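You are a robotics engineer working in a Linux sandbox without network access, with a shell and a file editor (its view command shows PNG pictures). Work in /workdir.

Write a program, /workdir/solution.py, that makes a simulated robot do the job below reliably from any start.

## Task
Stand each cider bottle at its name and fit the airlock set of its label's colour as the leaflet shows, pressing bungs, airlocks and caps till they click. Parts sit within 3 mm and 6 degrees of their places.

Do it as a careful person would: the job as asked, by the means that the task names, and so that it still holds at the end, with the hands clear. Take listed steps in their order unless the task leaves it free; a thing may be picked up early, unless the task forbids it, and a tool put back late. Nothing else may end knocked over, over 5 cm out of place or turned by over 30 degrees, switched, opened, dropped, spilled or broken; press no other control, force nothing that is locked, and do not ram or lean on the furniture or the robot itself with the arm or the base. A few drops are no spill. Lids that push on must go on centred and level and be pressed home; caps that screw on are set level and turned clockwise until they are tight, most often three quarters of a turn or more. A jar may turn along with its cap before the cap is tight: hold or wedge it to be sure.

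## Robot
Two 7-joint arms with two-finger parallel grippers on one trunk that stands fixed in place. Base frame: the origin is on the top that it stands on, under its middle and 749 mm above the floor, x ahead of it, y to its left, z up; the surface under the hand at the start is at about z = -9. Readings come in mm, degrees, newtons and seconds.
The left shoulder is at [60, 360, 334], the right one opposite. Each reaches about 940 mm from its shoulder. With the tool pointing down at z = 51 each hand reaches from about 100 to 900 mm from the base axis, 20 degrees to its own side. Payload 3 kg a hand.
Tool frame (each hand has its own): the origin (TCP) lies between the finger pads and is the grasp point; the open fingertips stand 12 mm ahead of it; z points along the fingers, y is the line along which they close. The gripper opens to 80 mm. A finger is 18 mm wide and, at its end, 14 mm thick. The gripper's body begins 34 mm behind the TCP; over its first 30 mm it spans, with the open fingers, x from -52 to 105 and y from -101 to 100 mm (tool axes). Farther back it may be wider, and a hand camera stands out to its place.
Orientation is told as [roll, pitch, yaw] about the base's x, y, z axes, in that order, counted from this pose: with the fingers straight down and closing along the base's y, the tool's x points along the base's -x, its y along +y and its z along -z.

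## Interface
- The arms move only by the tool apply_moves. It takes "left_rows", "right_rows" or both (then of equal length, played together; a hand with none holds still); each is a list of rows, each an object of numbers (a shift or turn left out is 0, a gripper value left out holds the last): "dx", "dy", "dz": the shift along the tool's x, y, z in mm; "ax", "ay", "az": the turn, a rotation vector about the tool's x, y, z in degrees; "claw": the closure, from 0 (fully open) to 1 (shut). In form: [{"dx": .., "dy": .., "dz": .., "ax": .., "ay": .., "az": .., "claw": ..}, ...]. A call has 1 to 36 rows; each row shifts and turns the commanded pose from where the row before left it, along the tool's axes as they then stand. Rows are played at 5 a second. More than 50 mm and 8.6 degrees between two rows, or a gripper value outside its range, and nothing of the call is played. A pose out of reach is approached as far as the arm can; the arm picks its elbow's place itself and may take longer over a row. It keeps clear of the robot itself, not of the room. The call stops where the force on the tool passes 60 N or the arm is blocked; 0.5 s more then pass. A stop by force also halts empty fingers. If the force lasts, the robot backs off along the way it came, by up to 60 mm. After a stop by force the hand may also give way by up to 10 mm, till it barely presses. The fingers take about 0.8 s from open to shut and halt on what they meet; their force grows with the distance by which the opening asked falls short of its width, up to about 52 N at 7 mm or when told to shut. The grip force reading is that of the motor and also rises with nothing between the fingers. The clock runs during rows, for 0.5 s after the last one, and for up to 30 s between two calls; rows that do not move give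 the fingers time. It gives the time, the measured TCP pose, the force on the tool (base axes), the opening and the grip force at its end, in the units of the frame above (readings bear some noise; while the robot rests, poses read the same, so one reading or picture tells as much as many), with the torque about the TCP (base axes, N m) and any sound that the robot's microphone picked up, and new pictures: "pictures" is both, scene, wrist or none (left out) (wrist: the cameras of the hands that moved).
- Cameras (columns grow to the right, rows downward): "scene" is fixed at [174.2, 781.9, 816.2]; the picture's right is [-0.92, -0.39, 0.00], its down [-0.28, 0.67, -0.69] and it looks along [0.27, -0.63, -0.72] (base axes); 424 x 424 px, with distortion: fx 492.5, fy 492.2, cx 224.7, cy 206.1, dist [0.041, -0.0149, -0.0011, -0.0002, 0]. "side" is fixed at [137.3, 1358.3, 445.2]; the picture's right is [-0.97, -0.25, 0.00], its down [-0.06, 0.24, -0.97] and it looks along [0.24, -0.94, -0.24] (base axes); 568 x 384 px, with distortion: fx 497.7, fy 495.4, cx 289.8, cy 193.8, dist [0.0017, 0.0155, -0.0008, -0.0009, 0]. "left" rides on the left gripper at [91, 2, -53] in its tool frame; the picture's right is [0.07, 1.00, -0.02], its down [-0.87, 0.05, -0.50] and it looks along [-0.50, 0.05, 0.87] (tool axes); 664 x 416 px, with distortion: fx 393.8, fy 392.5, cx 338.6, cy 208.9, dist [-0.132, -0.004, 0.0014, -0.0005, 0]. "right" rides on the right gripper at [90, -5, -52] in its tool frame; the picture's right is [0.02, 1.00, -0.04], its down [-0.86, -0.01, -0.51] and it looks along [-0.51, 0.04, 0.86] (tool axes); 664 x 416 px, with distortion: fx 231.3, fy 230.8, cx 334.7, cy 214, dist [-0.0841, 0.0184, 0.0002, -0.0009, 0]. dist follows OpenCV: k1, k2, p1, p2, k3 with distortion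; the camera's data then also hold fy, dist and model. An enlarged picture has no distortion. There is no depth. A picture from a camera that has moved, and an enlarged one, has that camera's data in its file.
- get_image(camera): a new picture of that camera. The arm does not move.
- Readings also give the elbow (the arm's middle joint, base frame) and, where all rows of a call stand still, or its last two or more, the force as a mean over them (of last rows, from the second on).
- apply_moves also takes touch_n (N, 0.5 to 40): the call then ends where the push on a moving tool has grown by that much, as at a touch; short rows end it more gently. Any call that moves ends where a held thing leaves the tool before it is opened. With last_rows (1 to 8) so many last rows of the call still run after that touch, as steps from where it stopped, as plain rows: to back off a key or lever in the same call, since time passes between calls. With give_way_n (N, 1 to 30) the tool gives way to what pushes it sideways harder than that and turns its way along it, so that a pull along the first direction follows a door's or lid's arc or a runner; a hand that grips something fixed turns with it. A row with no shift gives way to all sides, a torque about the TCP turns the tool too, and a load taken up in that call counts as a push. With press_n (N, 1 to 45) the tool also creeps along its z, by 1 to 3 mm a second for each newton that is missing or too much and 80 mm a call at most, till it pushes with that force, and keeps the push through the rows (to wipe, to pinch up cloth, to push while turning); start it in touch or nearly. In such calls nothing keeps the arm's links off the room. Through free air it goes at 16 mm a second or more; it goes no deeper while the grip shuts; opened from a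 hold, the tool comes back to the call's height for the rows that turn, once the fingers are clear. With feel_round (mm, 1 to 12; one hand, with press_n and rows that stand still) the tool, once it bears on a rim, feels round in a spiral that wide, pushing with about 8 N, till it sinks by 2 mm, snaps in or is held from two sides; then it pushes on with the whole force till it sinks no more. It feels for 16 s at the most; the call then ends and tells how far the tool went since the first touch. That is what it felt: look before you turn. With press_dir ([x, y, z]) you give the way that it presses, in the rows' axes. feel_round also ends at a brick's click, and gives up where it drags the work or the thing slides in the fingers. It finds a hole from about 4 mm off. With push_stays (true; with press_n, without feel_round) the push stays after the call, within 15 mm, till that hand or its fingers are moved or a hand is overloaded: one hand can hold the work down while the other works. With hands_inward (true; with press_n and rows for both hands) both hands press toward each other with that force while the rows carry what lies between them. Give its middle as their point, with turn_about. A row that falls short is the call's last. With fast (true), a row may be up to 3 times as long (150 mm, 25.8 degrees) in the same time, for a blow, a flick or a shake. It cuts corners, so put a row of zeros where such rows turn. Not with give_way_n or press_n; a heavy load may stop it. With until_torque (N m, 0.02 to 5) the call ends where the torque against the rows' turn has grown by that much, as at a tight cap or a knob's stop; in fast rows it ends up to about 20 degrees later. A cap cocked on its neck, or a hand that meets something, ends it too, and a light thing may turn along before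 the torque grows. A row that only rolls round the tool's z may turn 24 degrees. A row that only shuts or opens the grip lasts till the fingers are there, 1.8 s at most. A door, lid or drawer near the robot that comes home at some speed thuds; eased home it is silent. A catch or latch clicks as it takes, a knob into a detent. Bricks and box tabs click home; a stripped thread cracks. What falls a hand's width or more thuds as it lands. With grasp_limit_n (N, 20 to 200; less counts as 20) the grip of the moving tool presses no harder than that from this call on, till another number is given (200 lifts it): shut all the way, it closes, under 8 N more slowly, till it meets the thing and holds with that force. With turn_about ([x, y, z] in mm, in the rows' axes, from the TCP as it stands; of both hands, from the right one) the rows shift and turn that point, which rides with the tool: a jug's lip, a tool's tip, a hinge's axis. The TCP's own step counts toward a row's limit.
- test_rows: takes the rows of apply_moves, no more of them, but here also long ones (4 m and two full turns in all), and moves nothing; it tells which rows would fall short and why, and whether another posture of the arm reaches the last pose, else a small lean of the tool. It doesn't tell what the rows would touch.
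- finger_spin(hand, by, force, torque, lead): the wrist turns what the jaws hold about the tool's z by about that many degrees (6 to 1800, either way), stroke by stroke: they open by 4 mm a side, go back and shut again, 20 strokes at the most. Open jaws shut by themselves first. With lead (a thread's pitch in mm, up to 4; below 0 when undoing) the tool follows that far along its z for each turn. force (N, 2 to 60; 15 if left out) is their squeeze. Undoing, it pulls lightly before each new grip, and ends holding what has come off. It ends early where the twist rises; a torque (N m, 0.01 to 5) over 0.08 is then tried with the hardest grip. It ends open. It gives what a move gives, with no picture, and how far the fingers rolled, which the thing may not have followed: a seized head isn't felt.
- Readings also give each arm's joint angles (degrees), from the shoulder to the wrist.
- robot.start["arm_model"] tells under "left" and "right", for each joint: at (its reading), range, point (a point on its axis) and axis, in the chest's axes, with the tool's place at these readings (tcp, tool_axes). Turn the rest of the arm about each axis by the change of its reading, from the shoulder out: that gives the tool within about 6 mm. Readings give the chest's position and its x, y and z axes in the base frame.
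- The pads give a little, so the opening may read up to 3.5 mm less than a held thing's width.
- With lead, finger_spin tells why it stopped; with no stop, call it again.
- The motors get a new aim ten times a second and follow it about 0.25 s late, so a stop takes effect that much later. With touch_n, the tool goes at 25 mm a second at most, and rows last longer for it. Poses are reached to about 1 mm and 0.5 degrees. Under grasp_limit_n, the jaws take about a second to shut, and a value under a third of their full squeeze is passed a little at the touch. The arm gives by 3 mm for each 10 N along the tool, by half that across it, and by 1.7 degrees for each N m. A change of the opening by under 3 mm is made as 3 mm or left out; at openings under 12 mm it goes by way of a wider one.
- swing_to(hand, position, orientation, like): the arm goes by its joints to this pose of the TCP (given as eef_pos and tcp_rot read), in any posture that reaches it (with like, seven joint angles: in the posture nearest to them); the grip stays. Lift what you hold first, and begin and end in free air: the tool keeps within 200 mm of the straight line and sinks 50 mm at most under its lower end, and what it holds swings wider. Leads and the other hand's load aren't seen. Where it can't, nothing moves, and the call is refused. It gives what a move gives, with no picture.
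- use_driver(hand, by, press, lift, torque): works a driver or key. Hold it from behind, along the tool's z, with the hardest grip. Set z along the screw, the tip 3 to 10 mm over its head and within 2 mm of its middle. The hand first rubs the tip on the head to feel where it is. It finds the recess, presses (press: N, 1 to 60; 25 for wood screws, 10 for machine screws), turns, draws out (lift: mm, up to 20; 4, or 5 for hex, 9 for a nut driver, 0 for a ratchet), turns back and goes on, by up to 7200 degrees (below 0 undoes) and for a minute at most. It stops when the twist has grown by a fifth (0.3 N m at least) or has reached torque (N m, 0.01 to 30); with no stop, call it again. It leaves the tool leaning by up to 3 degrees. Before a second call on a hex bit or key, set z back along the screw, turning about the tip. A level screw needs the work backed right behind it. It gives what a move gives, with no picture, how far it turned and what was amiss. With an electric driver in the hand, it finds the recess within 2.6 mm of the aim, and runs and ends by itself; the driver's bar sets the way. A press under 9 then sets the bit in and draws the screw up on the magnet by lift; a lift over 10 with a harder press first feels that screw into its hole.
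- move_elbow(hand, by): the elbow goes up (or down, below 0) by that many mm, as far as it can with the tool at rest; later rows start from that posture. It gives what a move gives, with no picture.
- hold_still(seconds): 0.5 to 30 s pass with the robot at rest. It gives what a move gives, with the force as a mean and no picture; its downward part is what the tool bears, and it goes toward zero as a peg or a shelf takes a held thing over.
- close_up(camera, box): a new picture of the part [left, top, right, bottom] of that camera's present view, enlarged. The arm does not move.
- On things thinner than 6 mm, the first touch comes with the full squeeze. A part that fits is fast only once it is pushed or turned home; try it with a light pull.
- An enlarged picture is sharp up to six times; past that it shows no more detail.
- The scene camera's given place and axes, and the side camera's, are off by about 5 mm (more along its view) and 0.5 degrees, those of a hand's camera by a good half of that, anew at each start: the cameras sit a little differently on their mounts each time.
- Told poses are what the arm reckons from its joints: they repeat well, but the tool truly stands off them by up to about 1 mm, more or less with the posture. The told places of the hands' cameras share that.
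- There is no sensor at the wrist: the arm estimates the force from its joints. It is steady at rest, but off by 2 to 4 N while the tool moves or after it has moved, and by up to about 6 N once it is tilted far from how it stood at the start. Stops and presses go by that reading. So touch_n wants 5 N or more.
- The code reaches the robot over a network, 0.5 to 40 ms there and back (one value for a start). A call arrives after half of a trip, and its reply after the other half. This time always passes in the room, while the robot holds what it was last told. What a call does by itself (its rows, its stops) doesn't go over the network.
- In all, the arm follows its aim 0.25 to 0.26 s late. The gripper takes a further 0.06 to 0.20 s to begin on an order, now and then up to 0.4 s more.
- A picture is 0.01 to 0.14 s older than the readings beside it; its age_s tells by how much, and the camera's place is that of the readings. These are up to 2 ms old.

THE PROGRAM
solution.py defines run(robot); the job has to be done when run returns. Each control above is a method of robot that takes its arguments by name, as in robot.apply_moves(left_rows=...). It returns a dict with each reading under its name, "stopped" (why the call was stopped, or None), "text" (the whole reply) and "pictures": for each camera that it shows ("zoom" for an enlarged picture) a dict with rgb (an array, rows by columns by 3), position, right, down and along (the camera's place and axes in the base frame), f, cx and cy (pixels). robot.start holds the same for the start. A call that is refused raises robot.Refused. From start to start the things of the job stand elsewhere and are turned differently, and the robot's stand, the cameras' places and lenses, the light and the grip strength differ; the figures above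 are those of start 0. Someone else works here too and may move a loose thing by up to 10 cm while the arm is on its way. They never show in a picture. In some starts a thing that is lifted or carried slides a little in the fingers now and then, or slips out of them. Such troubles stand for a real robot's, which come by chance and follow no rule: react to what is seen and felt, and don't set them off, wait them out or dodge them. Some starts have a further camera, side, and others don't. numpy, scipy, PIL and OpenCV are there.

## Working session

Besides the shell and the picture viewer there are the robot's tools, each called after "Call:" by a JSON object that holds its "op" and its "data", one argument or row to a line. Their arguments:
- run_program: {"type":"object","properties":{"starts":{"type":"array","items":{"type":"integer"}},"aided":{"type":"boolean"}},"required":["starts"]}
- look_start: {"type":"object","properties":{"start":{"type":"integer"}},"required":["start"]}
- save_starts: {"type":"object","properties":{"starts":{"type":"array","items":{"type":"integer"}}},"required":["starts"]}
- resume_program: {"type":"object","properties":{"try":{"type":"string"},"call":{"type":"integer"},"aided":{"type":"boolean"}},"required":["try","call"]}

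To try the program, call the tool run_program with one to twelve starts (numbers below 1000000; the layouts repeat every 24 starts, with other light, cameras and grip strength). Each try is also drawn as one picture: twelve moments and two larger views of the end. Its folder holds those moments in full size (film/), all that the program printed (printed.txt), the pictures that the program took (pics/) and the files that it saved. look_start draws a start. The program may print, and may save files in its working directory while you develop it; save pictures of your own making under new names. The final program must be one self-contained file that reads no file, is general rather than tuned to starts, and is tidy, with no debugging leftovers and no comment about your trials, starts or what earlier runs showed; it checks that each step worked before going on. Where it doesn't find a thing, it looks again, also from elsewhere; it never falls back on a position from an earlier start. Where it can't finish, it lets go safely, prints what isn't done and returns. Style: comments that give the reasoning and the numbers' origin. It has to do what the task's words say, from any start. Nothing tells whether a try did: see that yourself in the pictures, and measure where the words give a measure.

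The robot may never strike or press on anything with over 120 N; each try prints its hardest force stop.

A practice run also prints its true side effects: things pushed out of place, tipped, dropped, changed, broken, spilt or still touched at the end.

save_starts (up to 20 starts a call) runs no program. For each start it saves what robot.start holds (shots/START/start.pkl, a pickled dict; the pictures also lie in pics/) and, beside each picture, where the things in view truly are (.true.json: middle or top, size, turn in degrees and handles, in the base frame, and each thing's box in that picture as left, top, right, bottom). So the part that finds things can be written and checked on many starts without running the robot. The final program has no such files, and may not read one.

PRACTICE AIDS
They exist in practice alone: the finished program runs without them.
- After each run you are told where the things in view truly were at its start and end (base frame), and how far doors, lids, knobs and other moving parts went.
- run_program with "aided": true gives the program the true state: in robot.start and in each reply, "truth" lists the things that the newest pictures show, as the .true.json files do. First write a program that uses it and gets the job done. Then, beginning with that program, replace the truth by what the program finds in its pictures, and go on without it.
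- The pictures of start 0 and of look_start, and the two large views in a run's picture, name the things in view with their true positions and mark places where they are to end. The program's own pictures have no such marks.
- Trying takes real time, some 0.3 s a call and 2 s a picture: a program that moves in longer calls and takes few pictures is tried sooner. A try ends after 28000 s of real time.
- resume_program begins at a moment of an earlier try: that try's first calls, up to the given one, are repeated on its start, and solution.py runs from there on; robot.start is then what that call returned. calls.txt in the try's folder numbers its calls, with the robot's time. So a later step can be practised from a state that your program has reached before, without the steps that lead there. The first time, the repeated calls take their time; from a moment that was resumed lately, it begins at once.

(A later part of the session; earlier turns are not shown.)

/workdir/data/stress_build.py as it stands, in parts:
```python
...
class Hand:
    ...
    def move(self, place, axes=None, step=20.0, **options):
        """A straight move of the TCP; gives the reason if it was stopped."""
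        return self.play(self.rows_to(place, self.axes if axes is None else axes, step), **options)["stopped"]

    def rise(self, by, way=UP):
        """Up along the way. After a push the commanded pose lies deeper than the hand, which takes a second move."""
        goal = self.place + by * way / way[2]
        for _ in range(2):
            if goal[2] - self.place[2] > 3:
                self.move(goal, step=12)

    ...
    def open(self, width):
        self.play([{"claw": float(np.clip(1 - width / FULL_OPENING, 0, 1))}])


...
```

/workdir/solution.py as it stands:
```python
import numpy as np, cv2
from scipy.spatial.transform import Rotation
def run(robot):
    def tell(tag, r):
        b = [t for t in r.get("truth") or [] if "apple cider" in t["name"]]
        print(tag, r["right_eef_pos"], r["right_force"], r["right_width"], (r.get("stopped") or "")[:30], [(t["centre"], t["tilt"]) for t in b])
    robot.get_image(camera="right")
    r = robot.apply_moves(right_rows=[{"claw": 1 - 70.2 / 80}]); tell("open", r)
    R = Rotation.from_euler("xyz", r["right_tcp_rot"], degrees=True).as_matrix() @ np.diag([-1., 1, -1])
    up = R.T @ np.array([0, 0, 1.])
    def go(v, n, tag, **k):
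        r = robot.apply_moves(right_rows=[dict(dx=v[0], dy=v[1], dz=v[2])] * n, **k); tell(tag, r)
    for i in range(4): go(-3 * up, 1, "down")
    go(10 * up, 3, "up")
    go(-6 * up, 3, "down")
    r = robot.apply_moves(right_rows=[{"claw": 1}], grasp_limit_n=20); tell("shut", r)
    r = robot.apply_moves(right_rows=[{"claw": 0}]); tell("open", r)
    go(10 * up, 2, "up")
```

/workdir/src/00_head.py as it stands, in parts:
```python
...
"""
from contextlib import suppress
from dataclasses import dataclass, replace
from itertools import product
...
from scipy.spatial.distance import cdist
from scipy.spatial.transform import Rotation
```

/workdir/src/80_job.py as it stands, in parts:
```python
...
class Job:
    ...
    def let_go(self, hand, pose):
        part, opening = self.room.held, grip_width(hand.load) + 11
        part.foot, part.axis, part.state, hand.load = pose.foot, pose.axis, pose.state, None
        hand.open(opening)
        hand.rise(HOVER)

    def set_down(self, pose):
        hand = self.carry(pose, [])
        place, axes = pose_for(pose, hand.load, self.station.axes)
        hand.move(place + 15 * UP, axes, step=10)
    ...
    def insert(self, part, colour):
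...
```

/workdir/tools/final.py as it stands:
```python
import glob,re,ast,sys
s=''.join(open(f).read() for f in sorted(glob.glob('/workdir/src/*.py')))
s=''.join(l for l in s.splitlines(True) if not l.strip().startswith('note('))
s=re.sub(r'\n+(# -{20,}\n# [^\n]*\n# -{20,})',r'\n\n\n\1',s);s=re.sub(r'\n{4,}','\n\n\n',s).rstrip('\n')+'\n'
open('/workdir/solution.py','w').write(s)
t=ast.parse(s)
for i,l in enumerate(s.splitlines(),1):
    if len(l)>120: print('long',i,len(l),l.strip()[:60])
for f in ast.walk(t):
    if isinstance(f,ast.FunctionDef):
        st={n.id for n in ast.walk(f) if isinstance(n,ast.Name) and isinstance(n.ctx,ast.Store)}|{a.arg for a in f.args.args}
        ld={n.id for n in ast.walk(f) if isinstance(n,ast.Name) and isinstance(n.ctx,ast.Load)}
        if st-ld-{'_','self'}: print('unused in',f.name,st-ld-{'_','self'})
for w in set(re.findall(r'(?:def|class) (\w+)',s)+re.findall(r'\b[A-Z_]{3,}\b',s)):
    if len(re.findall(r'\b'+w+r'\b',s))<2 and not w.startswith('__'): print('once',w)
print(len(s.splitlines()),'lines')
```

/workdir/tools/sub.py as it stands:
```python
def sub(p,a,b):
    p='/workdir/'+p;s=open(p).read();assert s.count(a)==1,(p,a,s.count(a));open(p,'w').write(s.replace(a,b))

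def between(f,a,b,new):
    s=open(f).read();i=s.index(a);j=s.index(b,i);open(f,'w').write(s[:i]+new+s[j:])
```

Call:
{"op": "resume_program", "data": {
  "try": "040_start5024",
  "call": 949,
  "aided": true
}}

```text
start 5024: the program ran to its end; ended at 1195 s after 11 calls; force stops 0; side effects: the hand isn't clear of al apple; picture: runs/042_start5024/film.png
truly, at the start (base frame, mm): bottle caddy middle [322.0, 197.0, 10.0], turned -92.0 degrees; apple cider bottle middle [283.0, 591.0, 66.0], turned -29.0 degrees; airlock bell middle [164.0, -63.0, 11.0], turned 95.0 degrees; pear cider bottle middle [288.0, 394.0, 66.0], turned -142.0 degrees; airlock bell middle [456.0, 152.0, 11.0], turned -113.0 degrees; cherry cider bottle middle [411.0, 422.0, 66.0], turned -159.0 degrees; airlock bell middle [105.0, 90.0, 11.0], turned 56.0 degrees; green bung middle [219.0, -96.0, 7.0], turned 18.0 degrees; green airlock middle [585.0, -106.0, 10.0], turned -156.0 degrees; green airlock cap middle [262.0, -260.0, 0.0], turned 46.0 degrees; yellow bung middle [188.0, 105.0, 7.0], turned 67.0 degrees; yellow airlock middle [384.0, -34.0, 10.0], turned 82.0 degrees; yellow airlock cap middle [323.0, -153.0, 0.0], turned 126.0 degrees; red bung middle [334.0, -47.0, 7.0], turned -80.0 degrees; red airlock middle [554.0, -6.0, 10.0], turned 125.0 degrees; red airlock cap middle [143.0, -201.0, 0.0], turned -1.0 degrees
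truly, at the end (base frame, mm): bottle caddy middle [322.0, 197.0, 10.0], turned -92.0 degrees; apple cider bottle middle [521.0, -281.0, 66.0], turned -145.0 degrees; airlock bell middle [526.0, 81.0, 5.0], turned -122.0 degrees; pear cider bottle middle [322.0, 196.0, 74.0], turned -160.0 degrees; airlock bell middle [439.0, 122.0, 5.0], turned -45.0 degrees; cherry cider bottle middle [318.0, 102.0, 74.0], turned 141.0 degrees; airlock bell middle [105.0, 90.0, 11.0], turned 56.0 degrees; green bung middle [402.0, -280.0, 7.0], turned -1.0 degrees; green airlock middle [585.0, -106.0, 10.0], turned -156.0 degrees; green airlock cap middle [321.0, -361.0, 0.0], turned 47.0 degrees; yellow bung middle [188.0, 105.0, 7.0], turned 67.0 degrees; yellow airlock middle [384.0, -34.0, 10.0], turned 82.0 degrees; yellow airlock cap middle [323.0, -153.0, 0.0], turned 126.0 degrees; red bung middle [334.0, -47.0, 7.0], turned -80.0 degrees; red airlock middle [554.0, -6.0, 10.0], turned 125.0 degrees; red airlock cap middle [143.0, -201.0, 0.0], turned -1.0 degrees
open [520.8, -284.0, 72.6] [1.4, 1.6, -1.5] 70.6  [([527.0, -279.0, 67.0], 1)]
down [521.4, -283.8, 72.3] [1.5, -0.2, 7.1] 70.6  [([527.0, -279.0, 67.0], 1)]
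down [520.5, -283.8, 67.1] [1.1, 1.7, 0.4] 70.6  [([526.0, -280.0, 66.0], 0)]
down [520.2, -283.7, 64.2] [1.0, 2.0, 0.7] 70.6  [([526.0, -280.0, 66.0], 0)]
down [520.4, -283.6, 60.7] [1.1, 2.1, 0.7] 70.6  [([526.0, -280.0, 66.0], 0)]
up [520.1, -283.6, 90.6] [1.5, 0.9, -3.7] 70.6  [([526.0, -280.0, 66.0], 0)]
down [520.3, -284.0, 72.7] [1.5, 0.7, -0.4] 70.6  [([526.0, -280.0, 66.0], 0)]
shut [520.8, -284.0, 72.6] [1.5, 0.6, -1.0] 58.7  [([521.0, -281.0, 66.0], 0)]
open [520.8, -284.0, 72.5] [1.4, 0.7, -1.2] 79.9  [([521.0, -281.0, 66.0], 0)]
up [520.4, -283.7, 92.3] [2.3, 0.7, -3.0] 79.9  [([521.0, -281.0, 66.0], 0)]
```

```bash
cd /workdir; python3 - <<'E'
import sys; sys.path.insert(0,'tools')
from sub import sub
sub('src/80_job.py', """        hand.open(opening)
        hand.rise(HOVER)

    def set_down""", """        hand.open(opening)
        if part.kind == "bottle" and opening > 2 * part.radius and not part.lying:
            hand.move(hand.place - 8 * UP, step=3)  # its body may cling to a pad: strip it off against the table
        hand.rise(HOVER)

    def set_down""")
sub('src/00_head.py', "from contextlib import suppress\n", "import warnings\nfrom contextlib import suppress\n")
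sub('src/00_head.py', "from scipy.spatial.transform import Rotation\n", """from scipy.spatial.transform import Rotation

warnings.filterwarnings("ignore", "Gimbal lock")  # a level hand has many sets of angles, and any of them will do
""")
E
python3 tools/final.py; sed -n 1,30p solution.py; wc -l solution.py; cp solution.py data/final_v3.py
```

```text
once TERM_CRITERIA_COUNT
once INTER_AREA
once TCP
once TM_CCORR
once FONT_HERSHEY_DUPLEX
once INTER_LINEAR
once BORDER_REPLICATE
once STEREO_SGBM_MODE_HH
once run
2198 lines
"""Stand three cider bottles in their caddy and fit their airlock sets.

Units are mm, degrees and newtons; places are in the base frame unless a name says otherwise.
"""
import warnings
from contextlib import suppress
from dataclasses import dataclass, replace
from itertools import product

import cv2
import numpy as np
from scipy import ndimage
from scipy.spatial.distance import cdist
from scipy.spatial.transform import Rotation

warnings.filterwarnings("ignore", "Gimbal lock")  # a level hand has many sets of angles, and any of them will do


# ---------------------------------------------------------------------------------------------
# Geometry
# ---------------------------------------------------------------------------------------------

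X, Y, UP = np.eye(3)
FINGERS_DOWN = np.diag([-1.0, 1.0, -1.0])  # the tool's axes at roll = pitch = yaw = 0


class Trouble(Exception):
    """A step did not work out; the caller may look again and repeat it."""


2198 solution.py
```

Call:
{"op": "run_program", "data": {
  "starts": [6000,6001,6002,6003,6004,6005,6006,6007,6008,6009,6010,6011]
}}

```text
start 6000: the program ran to its end; ended at 1095 s after 901 calls; force stops 0; side effects: none; picture: runs/043_start6000/film.png
truly, at the start (base frame, mm): bottle caddy middle [336.0, 257.0, 7.0], turned -106.0 degrees; apple cider bottle middle [408.0, 469.0, 65.0], turned 79.0 degrees; airlock bell middle [467.0, 183.0, 8.0], turned 66.0 degrees; pear cider bottle middle [507.0, 369.0, 65.0], turned 163.0 degrees; airlock bell middle [315.0, -4.0, 8.0], turned 6.0 degrees; cherry cider bottle middle [513.0, 473.0, 65.0], turned 155.0 degrees; airlock bell middle [462.0, -268.0, 8.0], turned 161.0 degrees; green bung middle [341.0, 48.0, 4.0], turned 72.0 degrees; green airlock middle [336.0, -245.0, 7.0], turned -36.0 degrees; green airlock cap middle [160.0, -167.0, -3.0], turned 158.0 degrees; yellow bung middle [161.0, 100.0, 4.0], turned 27.0 degrees; yellow airlock middle [479.0, -20.0, 7.0], turned -22.0 degrees; yellow airlock cap middle [261.0, 60.0, -3.0], turned 117.0 degrees; red bung middle [394.0, 45.0, 4.0], turned -124.0 degrees; red airlock middle [494.0, -166.0, 7.0], turned 88.0 degrees; red airlock cap middle [334.0, -314.0, -3.0], turned -109.0 degrees
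truly, at the end (base frame, mm): bottle caddy middle [336.0, 258.0, 7.0], turned -106.0 degrees; apple cider bottle middle [364.0, 353.0, 73.0], turned 59.0 degrees; airlock bell middle [311.0, 161.0, 189.0], turned 76.0 degrees; pear cider bottle middle [336.0, 259.0, 73.0], turned -146.0 degrees; airlock bell middle [364.0, 352.0, 189.0], turned 87.0 degrees; cherry cider bottle middle [311.0, 161.0, 73.0], turned 75.0 degrees; airlock bell middle [336.0, 259.0, 189.0], turned -19.0 degrees; green bung middle [364.0, 353.0, 147.0], turned 53.0 degrees; green airlock middle [364.0, 353.0, 180.0], turned 40.0 degrees; green airlock cap middle [364.0, 353.0, 218.0], turned 148.0 degrees; yellow bung middle [336.0, 259.0, 147.0], turned -106.0 degrees; yellow airlock middle [336.0, 259.0, 180.0], turned -39.0 degrees; yellow airlock cap middle [336.0, 259.0, 218.0], turned -113.0 degrees; red bung middle [311.0, 161.0, 147.0], turned 174.0 degrees; red airlock middle [311.0, 161.0, 180.0], turned -29.0 degrees; red airlock cap middle [311.0, 161.0, 218.0], turned 101.0 degrees
Setback with the yellow bottle: the yellow bottle did not find its seat.
Apple: done.
Pear: done.
Cherry: done.

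start 6001: the program ran to its end; ended at 1048 s after 873 calls; force stops 0; side effects: none; picture: runs/043_start6001/film.png
truly, at the start (base frame, mm): bottle caddy middle [232.0, 139.0, 15.0], turned -96.0 degrees; apple cider bottle middle [328.0, 431.0, 73.0], turned -54.0 degrees; airlock bell middle [495.0, 67.0, 16.0], turned 104.0 degrees; pear cider bottle middle [526.0, 333.0, 73.0], turned -71.0 degrees; airlock bell middle [178.0, -122.0, 16.0], turned -101.0 degrees; cherry cider bottle middle [254.0, 475.0, 73.0], turned 75.0 degrees; airlock bell middle [219.0, -225.0, 16.0], turned -117.0 degrees; green bung middle [347.0, -98.0, 12.0], turned -111.0 degrees; green airlock middle [473.0, -321.0, 15.0], turned -158.0 degrees; green airlock cap middle [342.0, -220.0, 5.0], turned -68.0 degrees; yellow bung middle [340.0, 93.0, 12.0], turned 158.0 degrees; yellow airlock middle [483.0, -132.0, 15.0], turned 70.0 degrees; yellow airlock cap middle [286.0, -367.0, 5.0], turned -120.0 degrees; red bung middle [454.0, 16.0, 12.0], turned -130.0 degrees; red airlock middle [519.0, -238.0, 15.0], turned -45.0 degrees; red airlock cap middle [138.0, -215.0, 5.0], turned -146.0 degrees
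truly, at the end (base frame, mm): bottle caddy middle [232.0, 139.0, 15.0], turned -96.0 degrees; apple cider bottle middle [242.0, 236.0, 80.0], turned 16.0 degrees; airlock bell middle [230.0, 139.0, 195.0], turned -97.0 degrees; pear cider bottle middle [231.0, 140.0, 80.0], turned 69.0 degrees; airlock bell middle [220.0, 42.0, 195.0], turned -97.0 degrees; cherry cider bottle middle [222.0, 43.0, 80.0], turned -14.0 degrees; airlock bell middle [242.0, 236.0, 195.0], turned 177.0 degrees; green bung middle [242.0, 236.0, 153.0], turned -162.0 degrees; green airlock middle [242.0, 236.0, 186.0], turned 23.0 degrees; green airlock cap middle [242.0, 236.0, 224.0], turned 102.0 degrees; yellow bung middle [231.0, 140.0, 153.0], turned 89.0 degrees; yellow airlock middle [231.0, 140.0, 186.0], turned 5.0 degrees; yellow airlock cap middle [231.0, 140.0, 224.0], turned 119.0 degrees; red bung middle [222.0, 43.0, 153.0], turned 5.0 degrees; red airlock middle [222.0, 43.0, 186.0], turned 40.0 degrees; red airlock cap middle [222.0, 43.0, 224.0], turned 114.0 degrees
Apple: done.
Pear: done.
Cherry: done.

start 6002: the program ran to its end; ended at 1125 s after 936 calls; force stops 0; side effects: none; picture: runs/043_start6002/film.png
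truly, at the start (base frame, mm): bottle caddy middle [196.0, 151.0, 14.0], turned -174.0 degrees; apple cider bottle middle [226.0, 301.0, 72.0], turned 97.0 degrees; airlock bell middle [550.0, 267.0, 15.0], turned -164.0 degrees; pear cider bottle middle [350.0, 424.0, 72.0], turned -104.0 degrees; airlock bell middle [389.0, 35.0, 15.0], turned -81.0 degrees; cherry cider bottle middle [400.0, 211.0, 72.0], turned -99.0 degrees; airlock bell middle [567.0, -93.0, 15.0], turned -81.0 degrees; green bung middle [364.0, -121.0, 11.0], turned -56.0 degrees; green airlock middle [325.0, -430.0, 15.0], turned 24.0 degrees; green airlock cap middle [300.0, -200.0, 5.0], turned 103.0 degrees; yellow bung middle [243.0, -127.0, 11.0], turned 115.0 degrees; yellow airlock middle [443.0, -67.0, 15.0], turned -22.0 degrees; yellow airlock cap middle [236.0, -309.0, 5.0], turned -95.0 degrees; red bung middle [222.0, -197.0, 11.0], turned -107.0 degrees; red airlock middle [370.0, -235.0, 15.0], turned 36.0 degrees; red airlock cap middle [91.0, -228.0, 5.0], turned -160.0 degrees
truly, at the end (base frame, mm): bottle caddy middle [197.0, 152.0, 14.0], turned -174.0 degrees; apple cider bottle middle [293.0, 162.0, 80.0], turned 97.0 degrees; airlock bell middle [195.0, 154.0, 194.0], turned -69.0 degrees; pear cider bottle middle [196.0, 153.0, 80.0], turned -44.0 degrees; airlock bell middle [293.0, 160.0, 194.0], turned -141.0 degrees; cherry cider bottle middle [100.0, 144.0, 80.0], turned -58.0 degrees; airlock bell middle [100.0, 143.0, 194.0], turned 10.0 degrees; green bung middle [293.0, 162.0, 152.0], turned 45.0 degrees; green airlock middle [293.0, 162.0, 184.0], turned -5.0 degrees; green airlock cap middle [293.0, 162.0, 222.0], turned 83.0 degrees; yellow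 bung middle [196.0, 153.0, 152.0], turned 52.0 degrees; yellow airlock middle [196.0, 153.0, 184.0], turned -40.0 degrees; yellow airlock cap middle [196.0, 153.0, 222.0], turned -176.0 degrees; red bung middle [100.0, 144.0, 152.0], turned 3.0 degrees; red airlock middle [100.0, 144.0, 184.0], turned -102.0 degrees; red airlock cap middle [100.0, 144.0, 222.0], turned 51.0 degrees
Setback with the red bottle: there is no clear way for the arm.
Apple: done.
Pear: done.
Cherry: done.

start 6003: the program ran to its end; ended at 1204 s after 962 calls; force stops 0; side effects: none; picture: runs/043_start6003/film.png
truly, at the start (base frame, mm): bottle caddy middle [283.0, 86.0, 12.0], turned -92.0 degrees; apple cider bottle middle [295.0, 514.0, 68.0], turned 154.0 degrees; airlock bell middle [191.0, 38.0, 13.0], turned 86.0 degrees; pear cider bottle middle [511.0, 376.0, 68.0], turned -167.0 degrees; airlock bell middle [406.0, -3.0, 13.0], turned -31.0 degrees; cherry cider bottle middle [311.0, 351.0, 68.0], turned 9.0 degrees; airlock bell middle [91.0, -111.0, 13.0], turned 15.0 degrees; green bung middle [118.0, -44.0, 9.0], turned 107.0 degrees; green airlock middle [500.0, -258.0, 12.0], turned -68.0 degrees; green airlock cap middle [197.0, -229.0, 2.0], turned 121.0 degrees; yellow bung middle [409.0, 132.0, 9.0], turned 131.0 degrees; yellow airlock middle [500.0, -68.0, 12.0], turned -120.0 degrees; yellow airlock cap middle [304.0, -332.0, 2.0], turned -140.0 degrees; red bung middle [252.0, -170.0, 9.0], turned -160.0 degrees; red airlock middle [368.0, -117.0, 12.0], turned 66.0 degrees; red airlock cap middle [286.0, -241.0, 2.0], turned -115.0 degrees
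truly, at the end (base frame, mm): bottle caddy middle [283.0, 86.0, 12.0], turned -92.0 degrees; apple cider bottle middle [287.0, 181.0, 75.0], turned 59.0 degrees; airlock bell middle [280.0, -8.0, 186.0], turned 172.0 degrees; pear cider bottle middle [283.0, 85.0, 75.0], turned 153.0 degrees; airlock bell middle [283.0, 85.0, 186.0], turned -62.0 degrees; cherry cider bottle middle [280.0, -10.0, 75.0], turned -104.0 degrees; airlock bell middle [286.0, 181.0, 186.0], turned 34.0 degrees; green bung middle [287.0, 181.0, 146.0], turned 122.0 degrees; green airlock middle [287.0, 181.0, 177.0], turned 15.0 degrees; green airlock cap middle [287.0, 181.0, 214.0], turned 51.0 degrees; yellow bung middle [283.0, 85.0, 146.0], turned 151.0 degrees; yellow airlock middle [283.0, 85.0, 177.0], turned 40.0 degrees; yellow airlock cap middle [283.0, 85.0, 214.0], turned 60.0 degrees; red bung middle [280.0, -10.0, 146.0], turned -45.0 degrees; red airlock middle [280.0, -10.0, 177.0], turned 180.0 degrees; red airlock cap middle [280.0, -10.0, 214.0], turned -175.0 degrees
Setback with the green bottle: the green bottle is not in the fingers.
Setback with the green bottle: the green bottle is not in the fingers.
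Setback with the yellow bung: the yellow bung is not where it was.
Setback with the red bung: the red bung is not in the fingers.
Setback with the red airlock: the red airlock is not in the fingers.
Apple: done.
Pear: done.
Cherry: done.

start 6004: the program ran to its end; ended at 975 s after 813 calls; force stops 0; side effects: none; picture: runs/043_start6004/film.png
truly, at the start (base frame, mm): bottle caddy middle [291.0, 169.0, 14.0], turned -65.0 degrees; apple cider bottle middle [336.0, 603.0, 69.0], turned 65.0 degrees; airlock bell middle [595.0, 278.0, 15.0], turned -12.0 degrees; pear cider bottle middle [322.0, 388.0, 69.0], turned 29.0 degrees; airlock bell middle [451.0, 282.0, 15.0], turned 33.0 degrees; cherry cider bottle middle [517.0, 376.0, 69.0], turned -144.0 degrees; airlock bell middle [217.0, -41.0, 15.0], turned -169.0 degrees; green bung middle [152.0, -79.0, 12.0], turned -105.0 degrees; green airlock middle [371.0, -223.0, 15.0], turned -114.0 degrees; green airlock cap middle [150.0, -167.0, 5.0], turned -67.0 degrees; yellow bung middle [367.0, 457.0, 12.0], turned -100.0 degrees; yellow airlock middle [495.0, 59.0, 15.0], turned 105.0 degrees; yellow airlock cap middle [236.0, -178.0, 5.0], turned -77.0 degrees; red bung middle [315.0, -13.0, 12.0], turned -115.0 degrees; red airlock middle [373.0, -123.0, 15.0], turned 20.0 degrees; red airlock cap middle [350.0, -62.0, 5.0], turned -92.0 degrees
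truly, at the end (base frame, mm): bottle caddy middle [291.0, 169.0, 14.0], turned -65.0 degrees; apple cider bottle middle [250.0, 254.0, 76.0], turned -35.0 degrees; airlock bell middle [291.0, 169.0, 185.0], turned 168.0 degrees; pear cider bottle middle [290.0, 168.0, 76.0], turned 99.0 degrees; airlock bell middle [251.0, 253.0, 185.0], turned 84.0 degrees; cherry cider bottle middle [329.0, 85.0, 76.0], turned 126.0 degrees; airlock bell middle [331.0, 85.0, 185.0], turned -159.0 degrees; green bung middle [250.0, 254.0, 145.0], turned -158.0 degrees; green airlock middle [250.0, 254.0, 176.0], turned 19.0 degrees; green airlock cap middle [250.0, 254.0, 212.0], turned -96.0 degrees; yellow bung middle [290.0, 168.0, 145.0], turned -148.0 degrees; yellow airlock middle [290.0, 168.0, 176.0], turned 10.0 degrees; yellow airlock cap middle [290.0, 168.0, 212.0], turned -87.0 degrees; red bung middle [329.0, 85.0, 145.0], turned -90.0 degrees; red airlock middle [329.0, 86.0, 176.0], turned 89.0 degrees; red airlock cap middle [329.0, 86.0, 212.0], turned -83.0 degrees
Apple: done.
Pear: done.
Cherry: done.

start 6005: the program ran to its end; ended at 1318 s after 1065 calls; force stops 0; side effects: none; picture: runs/043_start6005/film.png
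truly, at the start (base frame, mm): bottle caddy middle [254.0, 175.0, 8.0], turned -7.0 degrees; apple cider bottle middle [354.0, 470.0, 66.0], turned -44.0 degrees; airlock bell middle [381.0, -121.0, 9.0], turned -6.0 degrees; pear cider bottle middle [236.0, 421.0, 66.0], turned -27.0 degrees; airlock bell middle [469.0, 40.0, 9.0], turned -84.0 degrees; cherry cider bottle middle [438.0, 365.0, 66.0], turned 164.0 degrees; airlock bell middle [408.0, -166.0, 9.0], turned -78.0 degrees; green bung middle [170.0, -238.0, 5.0], turned 2.0 degrees; green airlock middle [481.0, -379.0, 9.0], turned -155.0 degrees; green airlock cap middle [249.0, -221.0, -2.0], turned 44.0 degrees; yellow bung middle [268.0, 0.0, 5.0], turned -176.0 degrees; yellow airlock middle [543.0, -90.0, 41.0], turned -163.0 degrees; yellow airlock cap middle [357.0, -433.0, -2.0], turned -126.0 degrees; red bung middle [415.0, 275.0, 5.0], turned -50.0 degrees; red airlock middle [375.0, -261.0, 9.0], turned -93.0 degrees; red airlock cap middle [67.0, -220.0, -2.0], turned 124.0 degrees
truly, at the end (base frame, mm): bottle caddy middle [254.0, 175.0, 8.0], turned -7.0 degrees; apple cider bottle middle [158.0, 187.0, 73.0], turned -3.0 degrees; airlock bell middle [157.0, 185.0, 188.0], turned -58.0 degrees; pear cider bottle middle [254.0, 175.0, 73.0], turned 33.0 degrees; airlock bell middle [353.0, 163.0, 188.0], turned -164.0 degrees; cherry cider bottle middle [352.0, 163.0, 73.0], turned -26.0 degrees; airlock bell middle [254.0, 173.0, 188.0], turned -34.0 degrees; green bung middle [158.0, 187.0, 146.0], turned -97.0 degrees; green airlock middle [158.0, 187.0, 178.0], turned -87.0 degrees; green airlock cap middle [158.0, 187.0, 216.0], turned -15.0 degrees; yellow bung middle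 [254.0, 175.0, 146.0], turned -39.0 degrees; yellow airlock middle [254.0, 175.0, 178.0], turned -103.0 degrees; yellow airlock cap middle [254.0, 175.0, 216.0], turned -105.0 degrees; red bung middle [352.0, 163.0, 146.0], turned -93.0 degrees; red airlock middle [352.0, 163.0, 178.0], turned 10.0 degrees; red airlock cap middle [352.0, 163.0, 216.0], turned 63.0 degrees
Setback with the yellow bung: the yellow bung is not where it was.
Setback with the yellow bung: the hand did not get down to the yellow bung.
Apple: done.
Pear: done.
Cherry: done.

start 6006: the program ran to its end; ended at 1153 s after 930 calls; force stops 0; side effects: none; picture: runs/043_start6006/film.png
truly, at the start (base frame, mm): bottle caddy middle [184.0, 136.0, 15.0], turned 96.0 degrees; apple cider bottle middle [209.0, 395.0, 70.0], turned 66.0 degrees; airlock bell middle [437.0, -75.0, 16.0], turned 71.0 degrees; pear cider bottle middle [456.0, 431.0, 70.0], turned 0.0 degrees; airlock bell middle [408.0, -22.0, 16.0], turned 124.0 degrees; cherry cider bottle middle [489.0, 512.0, 70.0], turned -133.0 degrees; airlock bell middle [341.0, -369.0, 16.0], turned 112.0 degrees; green bung middle [282.0, -101.0, 12.0], turned 145.0 degrees; green airlock middle [363.0, -305.0, 47.0], turned 16.0 degrees; green airlock cap middle [88.0, -138.0, 5.0], turned 106.0 degrees; yellow bung middle [152.0, -191.0, 12.0], turned -81.0 degrees; yellow airlock middle [555.0, -91.0, 15.0], turned 22.0 degrees; yellow airlock cap middle [198.0, -275.0, 5.0], turned 68.0 degrees; red bung middle [330.0, 63.0, 12.0], turned 51.0 degrees; red airlock middle [487.0, -210.0, 15.0], turned 80.0 degrees; red airlock cap middle [355.0, -85.0, 5.0], turned 164.0 degrees
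truly, at the end (base frame, mm): bottle caddy middle [185.0, 137.0, 15.0], turned 96.0 degrees; apple cider bottle middle [194.0, 44.0, 78.0], turned 76.0 degrees; airlock bell middle [195.0, 46.0, 187.0], turned 11.0 degrees; pear cider bottle middle [185.0, 138.0, 78.0], turned -81.0 degrees; airlock bell middle [174.0, 230.0, 187.0], turned 102.0 degrees; cherry cider bottle middle [174.0, 230.0, 78.0], turned 137.0 degrees; airlock bell middle [185.0, 136.0, 187.0], turned -51.0 degrees; green bung middle [194.0, 44.0, 147.0], turned 110.0 degrees; green airlock middle [194.0, 44.0, 178.0], turned 176.0 degrees; green airlock cap middle [194.0, 44.0, 215.0], turned -85.0 degrees; yellow bung middle [185.0, 138.0, 147.0], turned -155.0 degrees; yellow airlock middle [185.0, 138.0, 178.0], turned -1.0 degrees; yellow airlock cap middle [185.0, 138.0, 215.0], turned -2.0 degrees; red bung middle [174.0, 230.0, 147.0], turned 32.0 degrees; red airlock middle [174.0, 230.0, 178.0], turned -40.0 degrees; red airlock cap middle [174.0, 230.0, 215.0], turned -175.0 degrees
Setback with the red cap: the red cap is not where it was.
Apple: done.
Pear: done.
Cherry: done.

start 6007: the program ran to its end; ended at 1090 s after 894 calls; force stops 0; side effects: none; picture: runs/043_start6007/film.png
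truly, at the start (base frame, mm): bottle caddy middle [394.0, 66.0, 9.0], turned -4.0 degrees; apple cider bottle middle [347.0, 509.0, 63.0], turned -34.0 degrees; airlock bell middle [316.0, -18.0, 10.0], turned 98.0 degrees; pear cider bottle middle [420.0, 384.0, 63.0], turned 37.0 degrees; airlock bell middle [409.0, -13.0, 10.0], turned 18.0 degrees; cherry cider bottle middle [147.0, 263.0, 63.0], turned 4.0 degrees; airlock bell middle [148.0, 68.0, 10.0], turned -132.0 degrees; green bung middle [442.0, 256.0, 6.0], turned 98.0 degrees; green airlock middle [375.0, -331.0, 9.0], turned -46.0 degrees; green airlock cap middle [163.0, -256.0, -1.0], turned -173.0 degrees; yellow bung middle [240.0, -122.0, 6.0], turned 90.0 degrees; yellow airlock middle [358.0, -77.0, 9.0], turned -82.0 degrees; yellow airlock cap middle [294.0, -240.0, -1.0], turned 21.0 degrees; red bung middle [122.0, -25.0, 6.0], turned -43.0 degrees; red airlock middle [507.0, -108.0, 9.0], turned 95.0 degrees; red airlock cap middle [102.0, -195.0, -1.0], turned -170.0 degrees
truly, at the end (base frame, mm): bottle caddy middle [395.0, 66.0, 9.0], turned -4.0 degrees; apple cider bottle middle [303.0, 73.0, 71.0], turned -114.0 degrees; airlock bell middle [301.0, 71.0, 179.0], turned 156.0 degrees; pear cider bottle middle [395.0, 65.0, 71.0], turned 117.0 degrees; airlock bell middle [395.0, 64.0, 179.0], turned 118.0 degrees; cherry cider bottle middle [488.0, 60.0, 71.0], turned 4.0 degrees; airlock bell middle [488.0, 59.0, 179.0], turned 146.0 degrees; green bung middle [303.0, 73.0, 140.0], turned -42.0 degrees; green airlock middle [303.0, 73.0, 170.0], turned 110.0 degrees; green airlock cap middle [303.0, 73.0, 206.0], turned 96.0 degrees; yellow bung middle [395.0, 65.0,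 140.0], turned 81.0 degrees; yellow airlock middle [395.0, 65.0, 170.0], turned -29.0 degrees; yellow airlock cap middle [395.0, 65.0, 206.0], turned -119.0 degrees; red bung middle [488.0, 60.0, 140.0], turned -16.0 degrees; red airlock middle [488.0, 60.0, 170.0], turned -60.0 degrees; red airlock cap middle [488.0, 60.0, 206.0], turned 151.0 degrees
Setback with the green airlock: the green airlock is not where it was.
Apple: done.
Pear: done.
Cherry: done.

start 6008: the program ran to its end; ended at 1110 s after 902 calls; force stops 0; side effects: none; picture: runs/043_start6008/film.png
truly, at the start (base frame, mm): bottle caddy middle [321.0, 197.0, 10.0], turned -92.0 degrees; apple cider bottle middle [283.0, 591.0, 66.0], turned -29.0 degrees; airlock bell middle [164.0, -63.0, 11.0], turned 95.0 degrees; pear cider bottle middle [288.0, 394.0, 66.0], turned -142.0 degrees; airlock bell middle [456.0, 153.0, 11.0], turned -113.0 degrees; cherry cider bottle middle [411.0, 422.0, 66.0], turned -159.0 degrees; airlock bell middle [104.0, 90.0, 11.0], turned 56.0 degrees; green bung middle [219.0, -96.0, 7.0], turned 18.0 degrees; green airlock middle [585.0, -106.0, 10.0], turned -156.0 degrees; green airlock cap middle [262.0, -260.0, 0.0], turned 46.0 degrees; yellow bung middle [188.0, 105.0, 7.0], turned 67.0 degrees; yellow airlock middle [384.0, -34.0, 10.0], turned 82.0 degrees; yellow airlock cap middle [323.0, -153.0, 0.0], turned 126.0 degrees; red bung middle [334.0, -47.0, 7.0], turned -80.0 degrees; red airlock middle [554.0, -5.0, 10.0], turned 125.0 degrees; red airlock cap middle [143.0, -201.0, 0.0], turned -1.0 degrees
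truly, at the end (base frame, mm): bottle caddy middle [322.0, 197.0, 10.0], turned -92.0 degrees; apple cider bottle middle [325.0, 294.0, 74.0], turned -99.0 degrees; airlock bell middle [321.0, 197.0, 186.0], turned 145.0 degrees; pear cider bottle middle [320.0, 198.0, 74.0], turned -102.0 degrees; airlock bell middle [323.0, 294.0, 186.0], turned 47.0 degrees; cherry cider bottle middle [317.0, 103.0, 74.0], turned 141.0 degrees; airlock bell middle [318.0, 105.0, 186.0], turned 17.0 degrees; green bung middle [325.0, 294.0, 145.0], turned 8.0 degrees; green airlock middle [325.0, 294.0, 177.0], turned 51.0 degrees; green airlock cap middle [325.0, 294.0, 214.0], turned -43.0 degrees; yellow bung middle [320.0, 198.0, 145.0], turned 98.0 degrees; yellow airlock middle [320.0, 198.0, 177.0], turned -10.0 degrees; yellow airlock cap middle [320.0, 198.0, 214.0], turned 20.0 degrees; red bung middle [317.0, 103.0, 145.0], turned -91.0 degrees; red airlock middle [317.0, 103.0, 177.0], turned -28.0 degrees; red airlock cap middle [317.0, 103.0, 214.0], turned -81.0 degrees
Apple: done.
Pear: done.
Cherry: done.

start 6009: the program ran to its end; ended at 1071 s after 871 calls; force stops 0; side effects: none; picture: runs/043_start6009/film.png
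truly, at the start (base frame, mm): bottle caddy middle [319.0, 71.0, 9.0], turned -94.0 degrees; apple cider bottle middle [264.0, 334.0, 65.0], turned 162.0 degrees; airlock bell middle [343.0, 318.0, 10.0], turned 118.0 degrees; pear cider bottle middle [469.0, 236.0, 65.0], turned -153.0 degrees; airlock bell middle [400.0, -38.0, 10.0], turned 59.0 degrees; cherry cider bottle middle [360.0, 468.0, 65.0], turned -48.0 degrees; airlock bell middle [456.0, -254.0, 10.0], turned 156.0 degrees; green bung middle [156.0, -31.0, 6.0], turned -99.0 degrees; green airlock middle [434.0, -377.0, 10.0], turned 143.0 degrees; green airlock cap middle [287.0, -229.0, -1.0], turned -149.0 degrees; yellow bung middle [246.0, -153.0, 6.0], turned -95.0 degrees; yellow airlock middle [538.0, -172.0, 10.0], turned 29.0 degrees; yellow airlock cap middle [208.0, -235.0, -1.0], turned -124.0 degrees; red bung middle [450.0, 165.0, 6.0], turned 31.0 degrees; red airlock middle [363.0, -212.0, 42.0], turned -71.0 degrees; red airlock cap middle [34.0, -209.0, -1.0], turned -86.0 degrees
truly, at the end (base frame, mm): bottle caddy middle [319.0, 71.0, 9.0], turned -94.0 degrees; apple cider bottle middle [326.0, 167.0, 73.0], turned -158.0 degrees; airlock bell middle [320.0, 70.0, 185.0], turned 169.0 degrees; pear cider bottle middle [319.0, 70.0, 73.0], turned -123.0 degrees; airlock bell middle [311.0, -22.0, 185.0], turned 63.0 degrees; cherry cider bottle middle [312.0, -24.0, 73.0], turned -149.0 degrees; airlock bell middle [326.0, 167.0, 185.0], turned -124.0 degrees; green bung middle [326.0, 167.0, 144.0], turned -91.0 degrees; green airlock middle [326.0, 167.0, 176.0], turned 2.0 degrees; green airlock cap middle [326.0, 167.0, 213.0], turned 23.0 degrees; yellow bung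 middle [319.0, 70.0, 144.0], turned -122.0 degrees; yellow airlock middle [319.0, 70.0, 176.0], turned -20.0 degrees; yellow airlock cap middle [319.0, 70.0, 213.0], turned 170.0 degrees; red bung middle [312.0, -24.0, 144.0], turned -82.0 degrees; red airlock middle [312.0, -24.0, 176.0], turned -81.0 degrees; red airlock cap middle [312.0, -24.0, 213.0], turned -166.0 degrees
Apple: done.
Pear: done.
Cherry: done.

start 6010: the program ran to its end; ended at 1115 s after 931 calls; force stops 0; side effects: none; picture: runs/043_start6010/film.png
truly, at the start (base frame, mm): bottle caddy middle [283.0, 214.0, 10.0], turned -88.0 degrees; apple cider bottle middle [440.0, 336.0, 67.0], turned 16.0 degrees; airlock bell middle [130.0, -89.0, 11.0], turned -17.0 degrees; pear cider bottle middle [308.0, 418.0, 67.0], turned -6.0 degrees; airlock bell middle [422.0, 225.0, 11.0], turned 83.0 degrees; cherry cider bottle middle [311.0, 599.0, 67.0], turned -38.0 degrees; airlock bell middle [467.0, 140.0, 11.0], turned 165.0 degrees; green bung middle [377.0, 331.0, 7.0], turned -48.0 degrees; green airlock middle [545.0, -203.0, 10.0], turned 124.0 degrees; green airlock cap middle [119.0, -221.0, 0.0], turned 84.0 degrees; yellow bung middle [118.0, 50.0, 7.0], turned -167.0 degrees; yellow airlock middle [458.0, -47.0, 43.0], turned -50.0 degrees; yellow airlock cap middle [232.0, -87.0, 0.0], turned -81.0 degrees; red bung middle [307.0, 20.0, 7.0], turned 63.0 degrees; red airlock middle [494.0, -101.0, 43.0], turned -168.0 degrees; red airlock cap middle [396.0, -186.0, 0.0], turned 22.0 degrees
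truly, at the end (base frame, mm): bottle caddy middle [284.0, 215.0, 10.0], turned -88.0 degrees; apple cider bottle middle [281.0, 312.0, 75.0], turned 97.0 degrees; airlock bell middle [280.0, 311.0, 189.0], turned 25.0 degrees; pear cider bottle middle [283.0, 214.0, 75.0], turned 64.0 degrees; airlock bell middle [289.0, 119.0, 189.0], turned 52.0 degrees; cherry cider bottle middle [288.0, 118.0, 75.0], turned -127.0 degrees; airlock bell middle [282.0, 216.0, 189.0], turned -99.0 degrees; green bung middle [281.0, 312.0, 147.0], turned -38.0 degrees; green airlock middle [281.0, 312.0, 179.0], turned -32.0 degrees; green airlock cap middle [281.0, 312.0, 217.0], turned 7.0 degrees; yellow bung middle [283.0, 214.0, 147.0], turned 154.0 degrees; yellow airlock middle [283.0, 214.0, 179.0], turned -60.0 degrees; yellow airlock cap middle [283.0, 214.0, 217.0], turned -162.0 degrees; red bung middle [288.0, 118.0, 147.0], turned -43.0 degrees; red airlock middle [288.0, 118.0, 179.0], turned -167.0 degrees; red airlock cap middle [288.0, 118.0, 217.0], turned -17.0 degrees
Apple: done.
Pear: done.
Cherry: done.

start 6011: the program ran to its end; ended at 1277 s after 1077 calls; force stops 0; side effects: none; picture: runs/043_start6011/film.png
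truly, at the start (base frame, mm): bottle caddy middle [165.0, 91.0, 13.0], turned -100.0 degrees; apple cider bottle middle [413.0, 298.0, 69.0], turned -174.0 degrees; airlock bell middle [320.0, -57.0, 14.0], turned 168.0 degrees; pear cider bottle middle [301.0, 342.0, 69.0], turned 96.0 degrees; airlock bell middle [302.0, 136.0, 14.0], turned -46.0 degrees; cherry cider bottle middle [381.0, 478.0, 69.0], turned -50.0 degrees; airlock bell middle [361.0, -43.0, 14.0], turned 74.0 degrees; green bung middle [357.0, 250.0, 11.0], turned 76.0 degrees; green airlock middle [516.0, -356.0, 14.0], turned 11.0 degrees; green airlock cap middle [346.0, -185.0, 4.0], turned 43.0 degrees; yellow bung middle [149.0, -99.0, 11.0], turned -87.0 degrees; yellow airlock middle [518.0, -73.0, 14.0], turned -176.0 degrees; yellow airlock cap middle [156.0, -204.0, 4.0], turned 6.0 degrees; red bung middle [238.0, -214.0, 11.0], turned -110.0 degrees; red airlock middle [565.0, -164.0, 14.0], turned -57.0 degrees; red airlock cap middle [242.0, -410.0, 4.0], turned 100.0 degrees
truly, at the end (base frame, mm): bottle caddy middle [224.0, 79.0, 13.0], turned -100.0 degrees; apple cider bottle middle [240.0, 172.0, 76.0], turned -115.0 degrees; airlock bell middle [208.0, -12.0, 186.0], turned 109.0 degrees; pear cider bottle middle [225.0, 79.0, 76.0], turned 172.0 degrees; airlock bell middle [225.0, 80.0, 186.0], turned -19.0 degrees; cherry cider bottle middle [207.0, -14.0, 76.0], turned -150.0 degrees; airlock bell middle [240.0, 172.0, 186.0], turned -179.0 degrees; green bung middle [240.0, 172.0, 146.0], turned 128.0 degrees; green airlock middle [240.0, 172.0, 177.0], turned 7.0 degrees; green airlock cap middle [240.0, 172.0, 213.0], turned -167.0 degrees; yellow bung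 middle [225.0, 79.0, 146.0], turned -61.0 degrees; yellow airlock middle [225.0, 79.0, 177.0], turned 30.0 degrees; yellow airlock cap middle [225.0, 79.0, 213.0], turned -74.0 degrees; red bung middle [207.0, -14.0, 146.0], turned 4.0 degrees; red airlock middle [207.0, -14.0, 177.0], turned -3.0 degrees; red airlock cap middle [207.0, -14.0, 213.0], turned -130.0 degrees
Looking round: the views of the caddy do not agree.
Apple: done.
Pear: done.
Cherry: done.
```

View /workdir/runs/043_start6011/film.png

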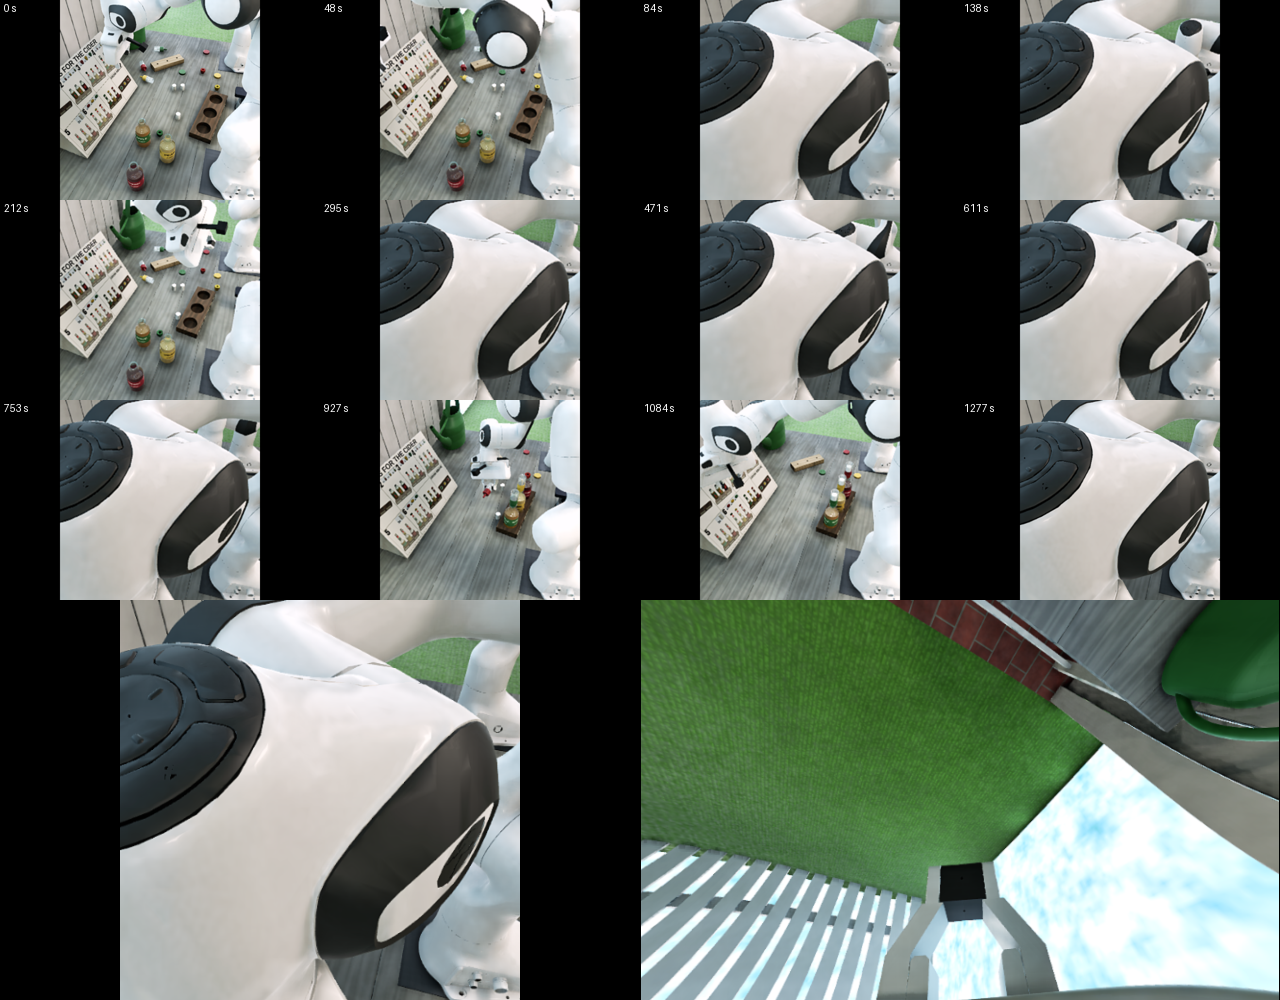

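```bash
cd /workdir; cmp solution.py data/final_v3.py && echo same; cat tools/offs.py; ls runs/043_start6011
```

```text
same
import sys,glob,os,pickle;import numpy as np
from collections import Counter
out={'bell':[],'bottle':[],'tilt':Counter()}
for d in sorted(sum((glob.glob(a) for a in sys.argv[1:]),[])):
    try: N=pickle.load(open(d+'/notes.pkl','rb'))
    except Exception: continue
    B={};W={};T={}
    for t,x,tr in N:
        A=[a for a in tr if a['name'].endswith(' airlock') and a['centre'][2]>150]
        for b in tr:
            if b['name']=='airlock bell':
                for a in A:
                    v=np.subtract(b['centre'],a['centre'])
                    if np.hypot(*v[:2])<8 and v[2]<16: B[a['name']]=(*v,b['tilt'])
            if b['name'].endswith('cider bottle'):
                for c in tr:
                    if 'caddy' in c['name']:
                        y=np.radians(c['yaw']);v=np.subtract(b['centre'],c['centre'])[:2]@np.array([[np.cos(y),-np.sin(y)],[np.sin(y),np.cos(y)]])
                        if np.hypot(*v)<6: W[b['name']]=v
            if 'bell' not in b['name']: T[b['name']]=(b['tilt'],b['centre'][2])
    out['bell']+=B.values();out['bottle']+=W.values();out['tilt'].update((n.split()[-1],t) for n,(t,z) in T.items() if z>68)
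b=np.array(out['bell']);print(len(b),'bell r',sorted(Counter(np.hypot(b[:,0],b[:,1]).round(1).tolist()).items()),'dz',Counter(b[:,2].tolist()),'tilt',Counter(b[:,3].tolist()))
w=np.array(out['bottle']);print(len(w),'middle bottle r',sorted(Counter(np.hypot(*w.T).round(1).tolist()).items()),w.mean(0));print(sorted(out['tilt'].items()))
calls.txt
film
film.png
pics
printed.txt
solution.py
```

```bash
cd /workdir; cat tools/last.py; ls runs/043_start6011/pics | tail -70 | tr '\n' ' '; grep -n "def read_names" -A32 solution.py
```

```text
import sys,glob,os;sys.path.insert(0,'/workdir/tools')
from dat import *
# last.py RUN a b [n]: the program's own pictures number a..b (negative: from the end)
run=sys.argv[1];F=sorted(glob.glob(f'runs/{run}/pics/*.png'),key=lambda f:int(os.path.basename(f).split('_')[0]))
a,b=int(sys.argv[2]),int(sys.argv[3]);F=F[a:b or None]
n=int(sys.argv[4]) if len(sys.argv)>4 else 4
sheet([label(cv2.imread(f),os.path.basename(f)) for f in F],n,size=(1500//n,1100//n))
632_zoom.json 632_zoom.png 633_zoom.json 633_zoom.png 642_zoom.json 642_zoom.png 678_zoom.json 678_zoom.png 691_zoom.json 691_zoom.png 692_zoom.json 692_zoom.png 703_zoom.json 703_zoom.png 723_zoom.json 723_zoom.png 737_zoom.json 737_zoom.png 748_zoom.json 748_zoom.png 760_zoom.json 760_zoom.png 761_zoom.json 761_zoom.png 762_zoom.json 762_zoom.png 773_zoom.json 773_zoom.png 792_zoom.json 792_zoom.png 806_zoom.json 806_zoom.png 832_zoom.json 832_zoom.png 846_zoom.json 846_zoom.png 847_zoom.json 847_zoom.png 859_zoom.json 859_zoom.png 888_zoom.json 888_zoom.png 899_zoom.json 899_zoom.png 900_zoom.json 900_zoom.png 906_zoom.json 906_zoom.png 916_zoom.json 916_zoom.png 930_zoom.json 930_zoom.png 931_zoom.json 931_zoom.png 937_zoom.json 937_zoom.png 945_zoom.json 945_zoom.png 957_zoom.json 957_zoom.png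 958_zoom.json 958_zoom.png 964_zoom.json 964_zoom.png 986_zoom.json 986_zoom.png 998_zoom.json 998_zoom.png 999_zoom.json 999_zoom.png 1486:def read_names(hands, pictures):
1487-    """For each label's colour, the number of the well (-1, 0 or 1) whose plate bears that cider's name."""
1488-    room, caddy = hands[0].room, hands[0].room.caddy
1489-    names = {-1: {}, 1: {}}  # only one of the long sides has plates
1490-
1491-    def read(picture, side):
1492-        outward, middle = caddy.axes[:, 1] * side, caddy.at(side * CADDY_SIZE * Y / 2)
1493-        if unit(picture.position - middle) @ outward > 0.15:
1494-            picture = picture.without([part for part in room.parts if (part.middle - middle) @ outward > 0])
1495-            for well in WELLS:
1496-                if colour := read_plate(picture, plate_points(caddy, side, well)):
1497-                    names[side][colour] = well
1498-
1499-    for picture, side in product(pictures, names):
1500-        read(picture, side)
1501-    for whim, well, side in product((1, 5, 9), WELLS, names):  # later looks are from ever less obvious places
1502-        if len(names[side]) < 2 and well not in names[side].values() and not names[-side]:
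1503-            points = plate_points(caddy, side, well).reshape(-1, 3)
1504-            ways = offsets((210, 330), (20, 35, 50), caddy.yaw + 90 * side + np.arange(-60, 61, 20))
1505-            dislike = 12 * (1 - unit(ways) @ caddy.axes[:, 1] * side) + hands[0].random.uniform(0, whim, len(ways))
1506-            with suppress(Trouble):
1507-                read(look_from(hands, points.mean(0), ways, [caddy], dislike).look(2 * points - points.mean(0)), side)
1508-    wells = max(names.values(), key=len)
1509-    if len(set(wells.values())) < 2:  # two names settle the third, which saves a look where there is no room for it
1510-        raise Trouble("the names on the caddy cannot be read")
1511-    return {colour: wells.get(colour, -sum(wells.values())) for colour in COLOURS}
1512-
1513-
1514-# ---------------------------------------------------------------------------------------------
1515-# Choosing how to hold a part and from which side to come
1516-# ---------------------------------------------------------------------------------------------
1517-
1518-HOVER = 50.0  # the hand comes in a straight line from this far, from where its camera sees the spot
```

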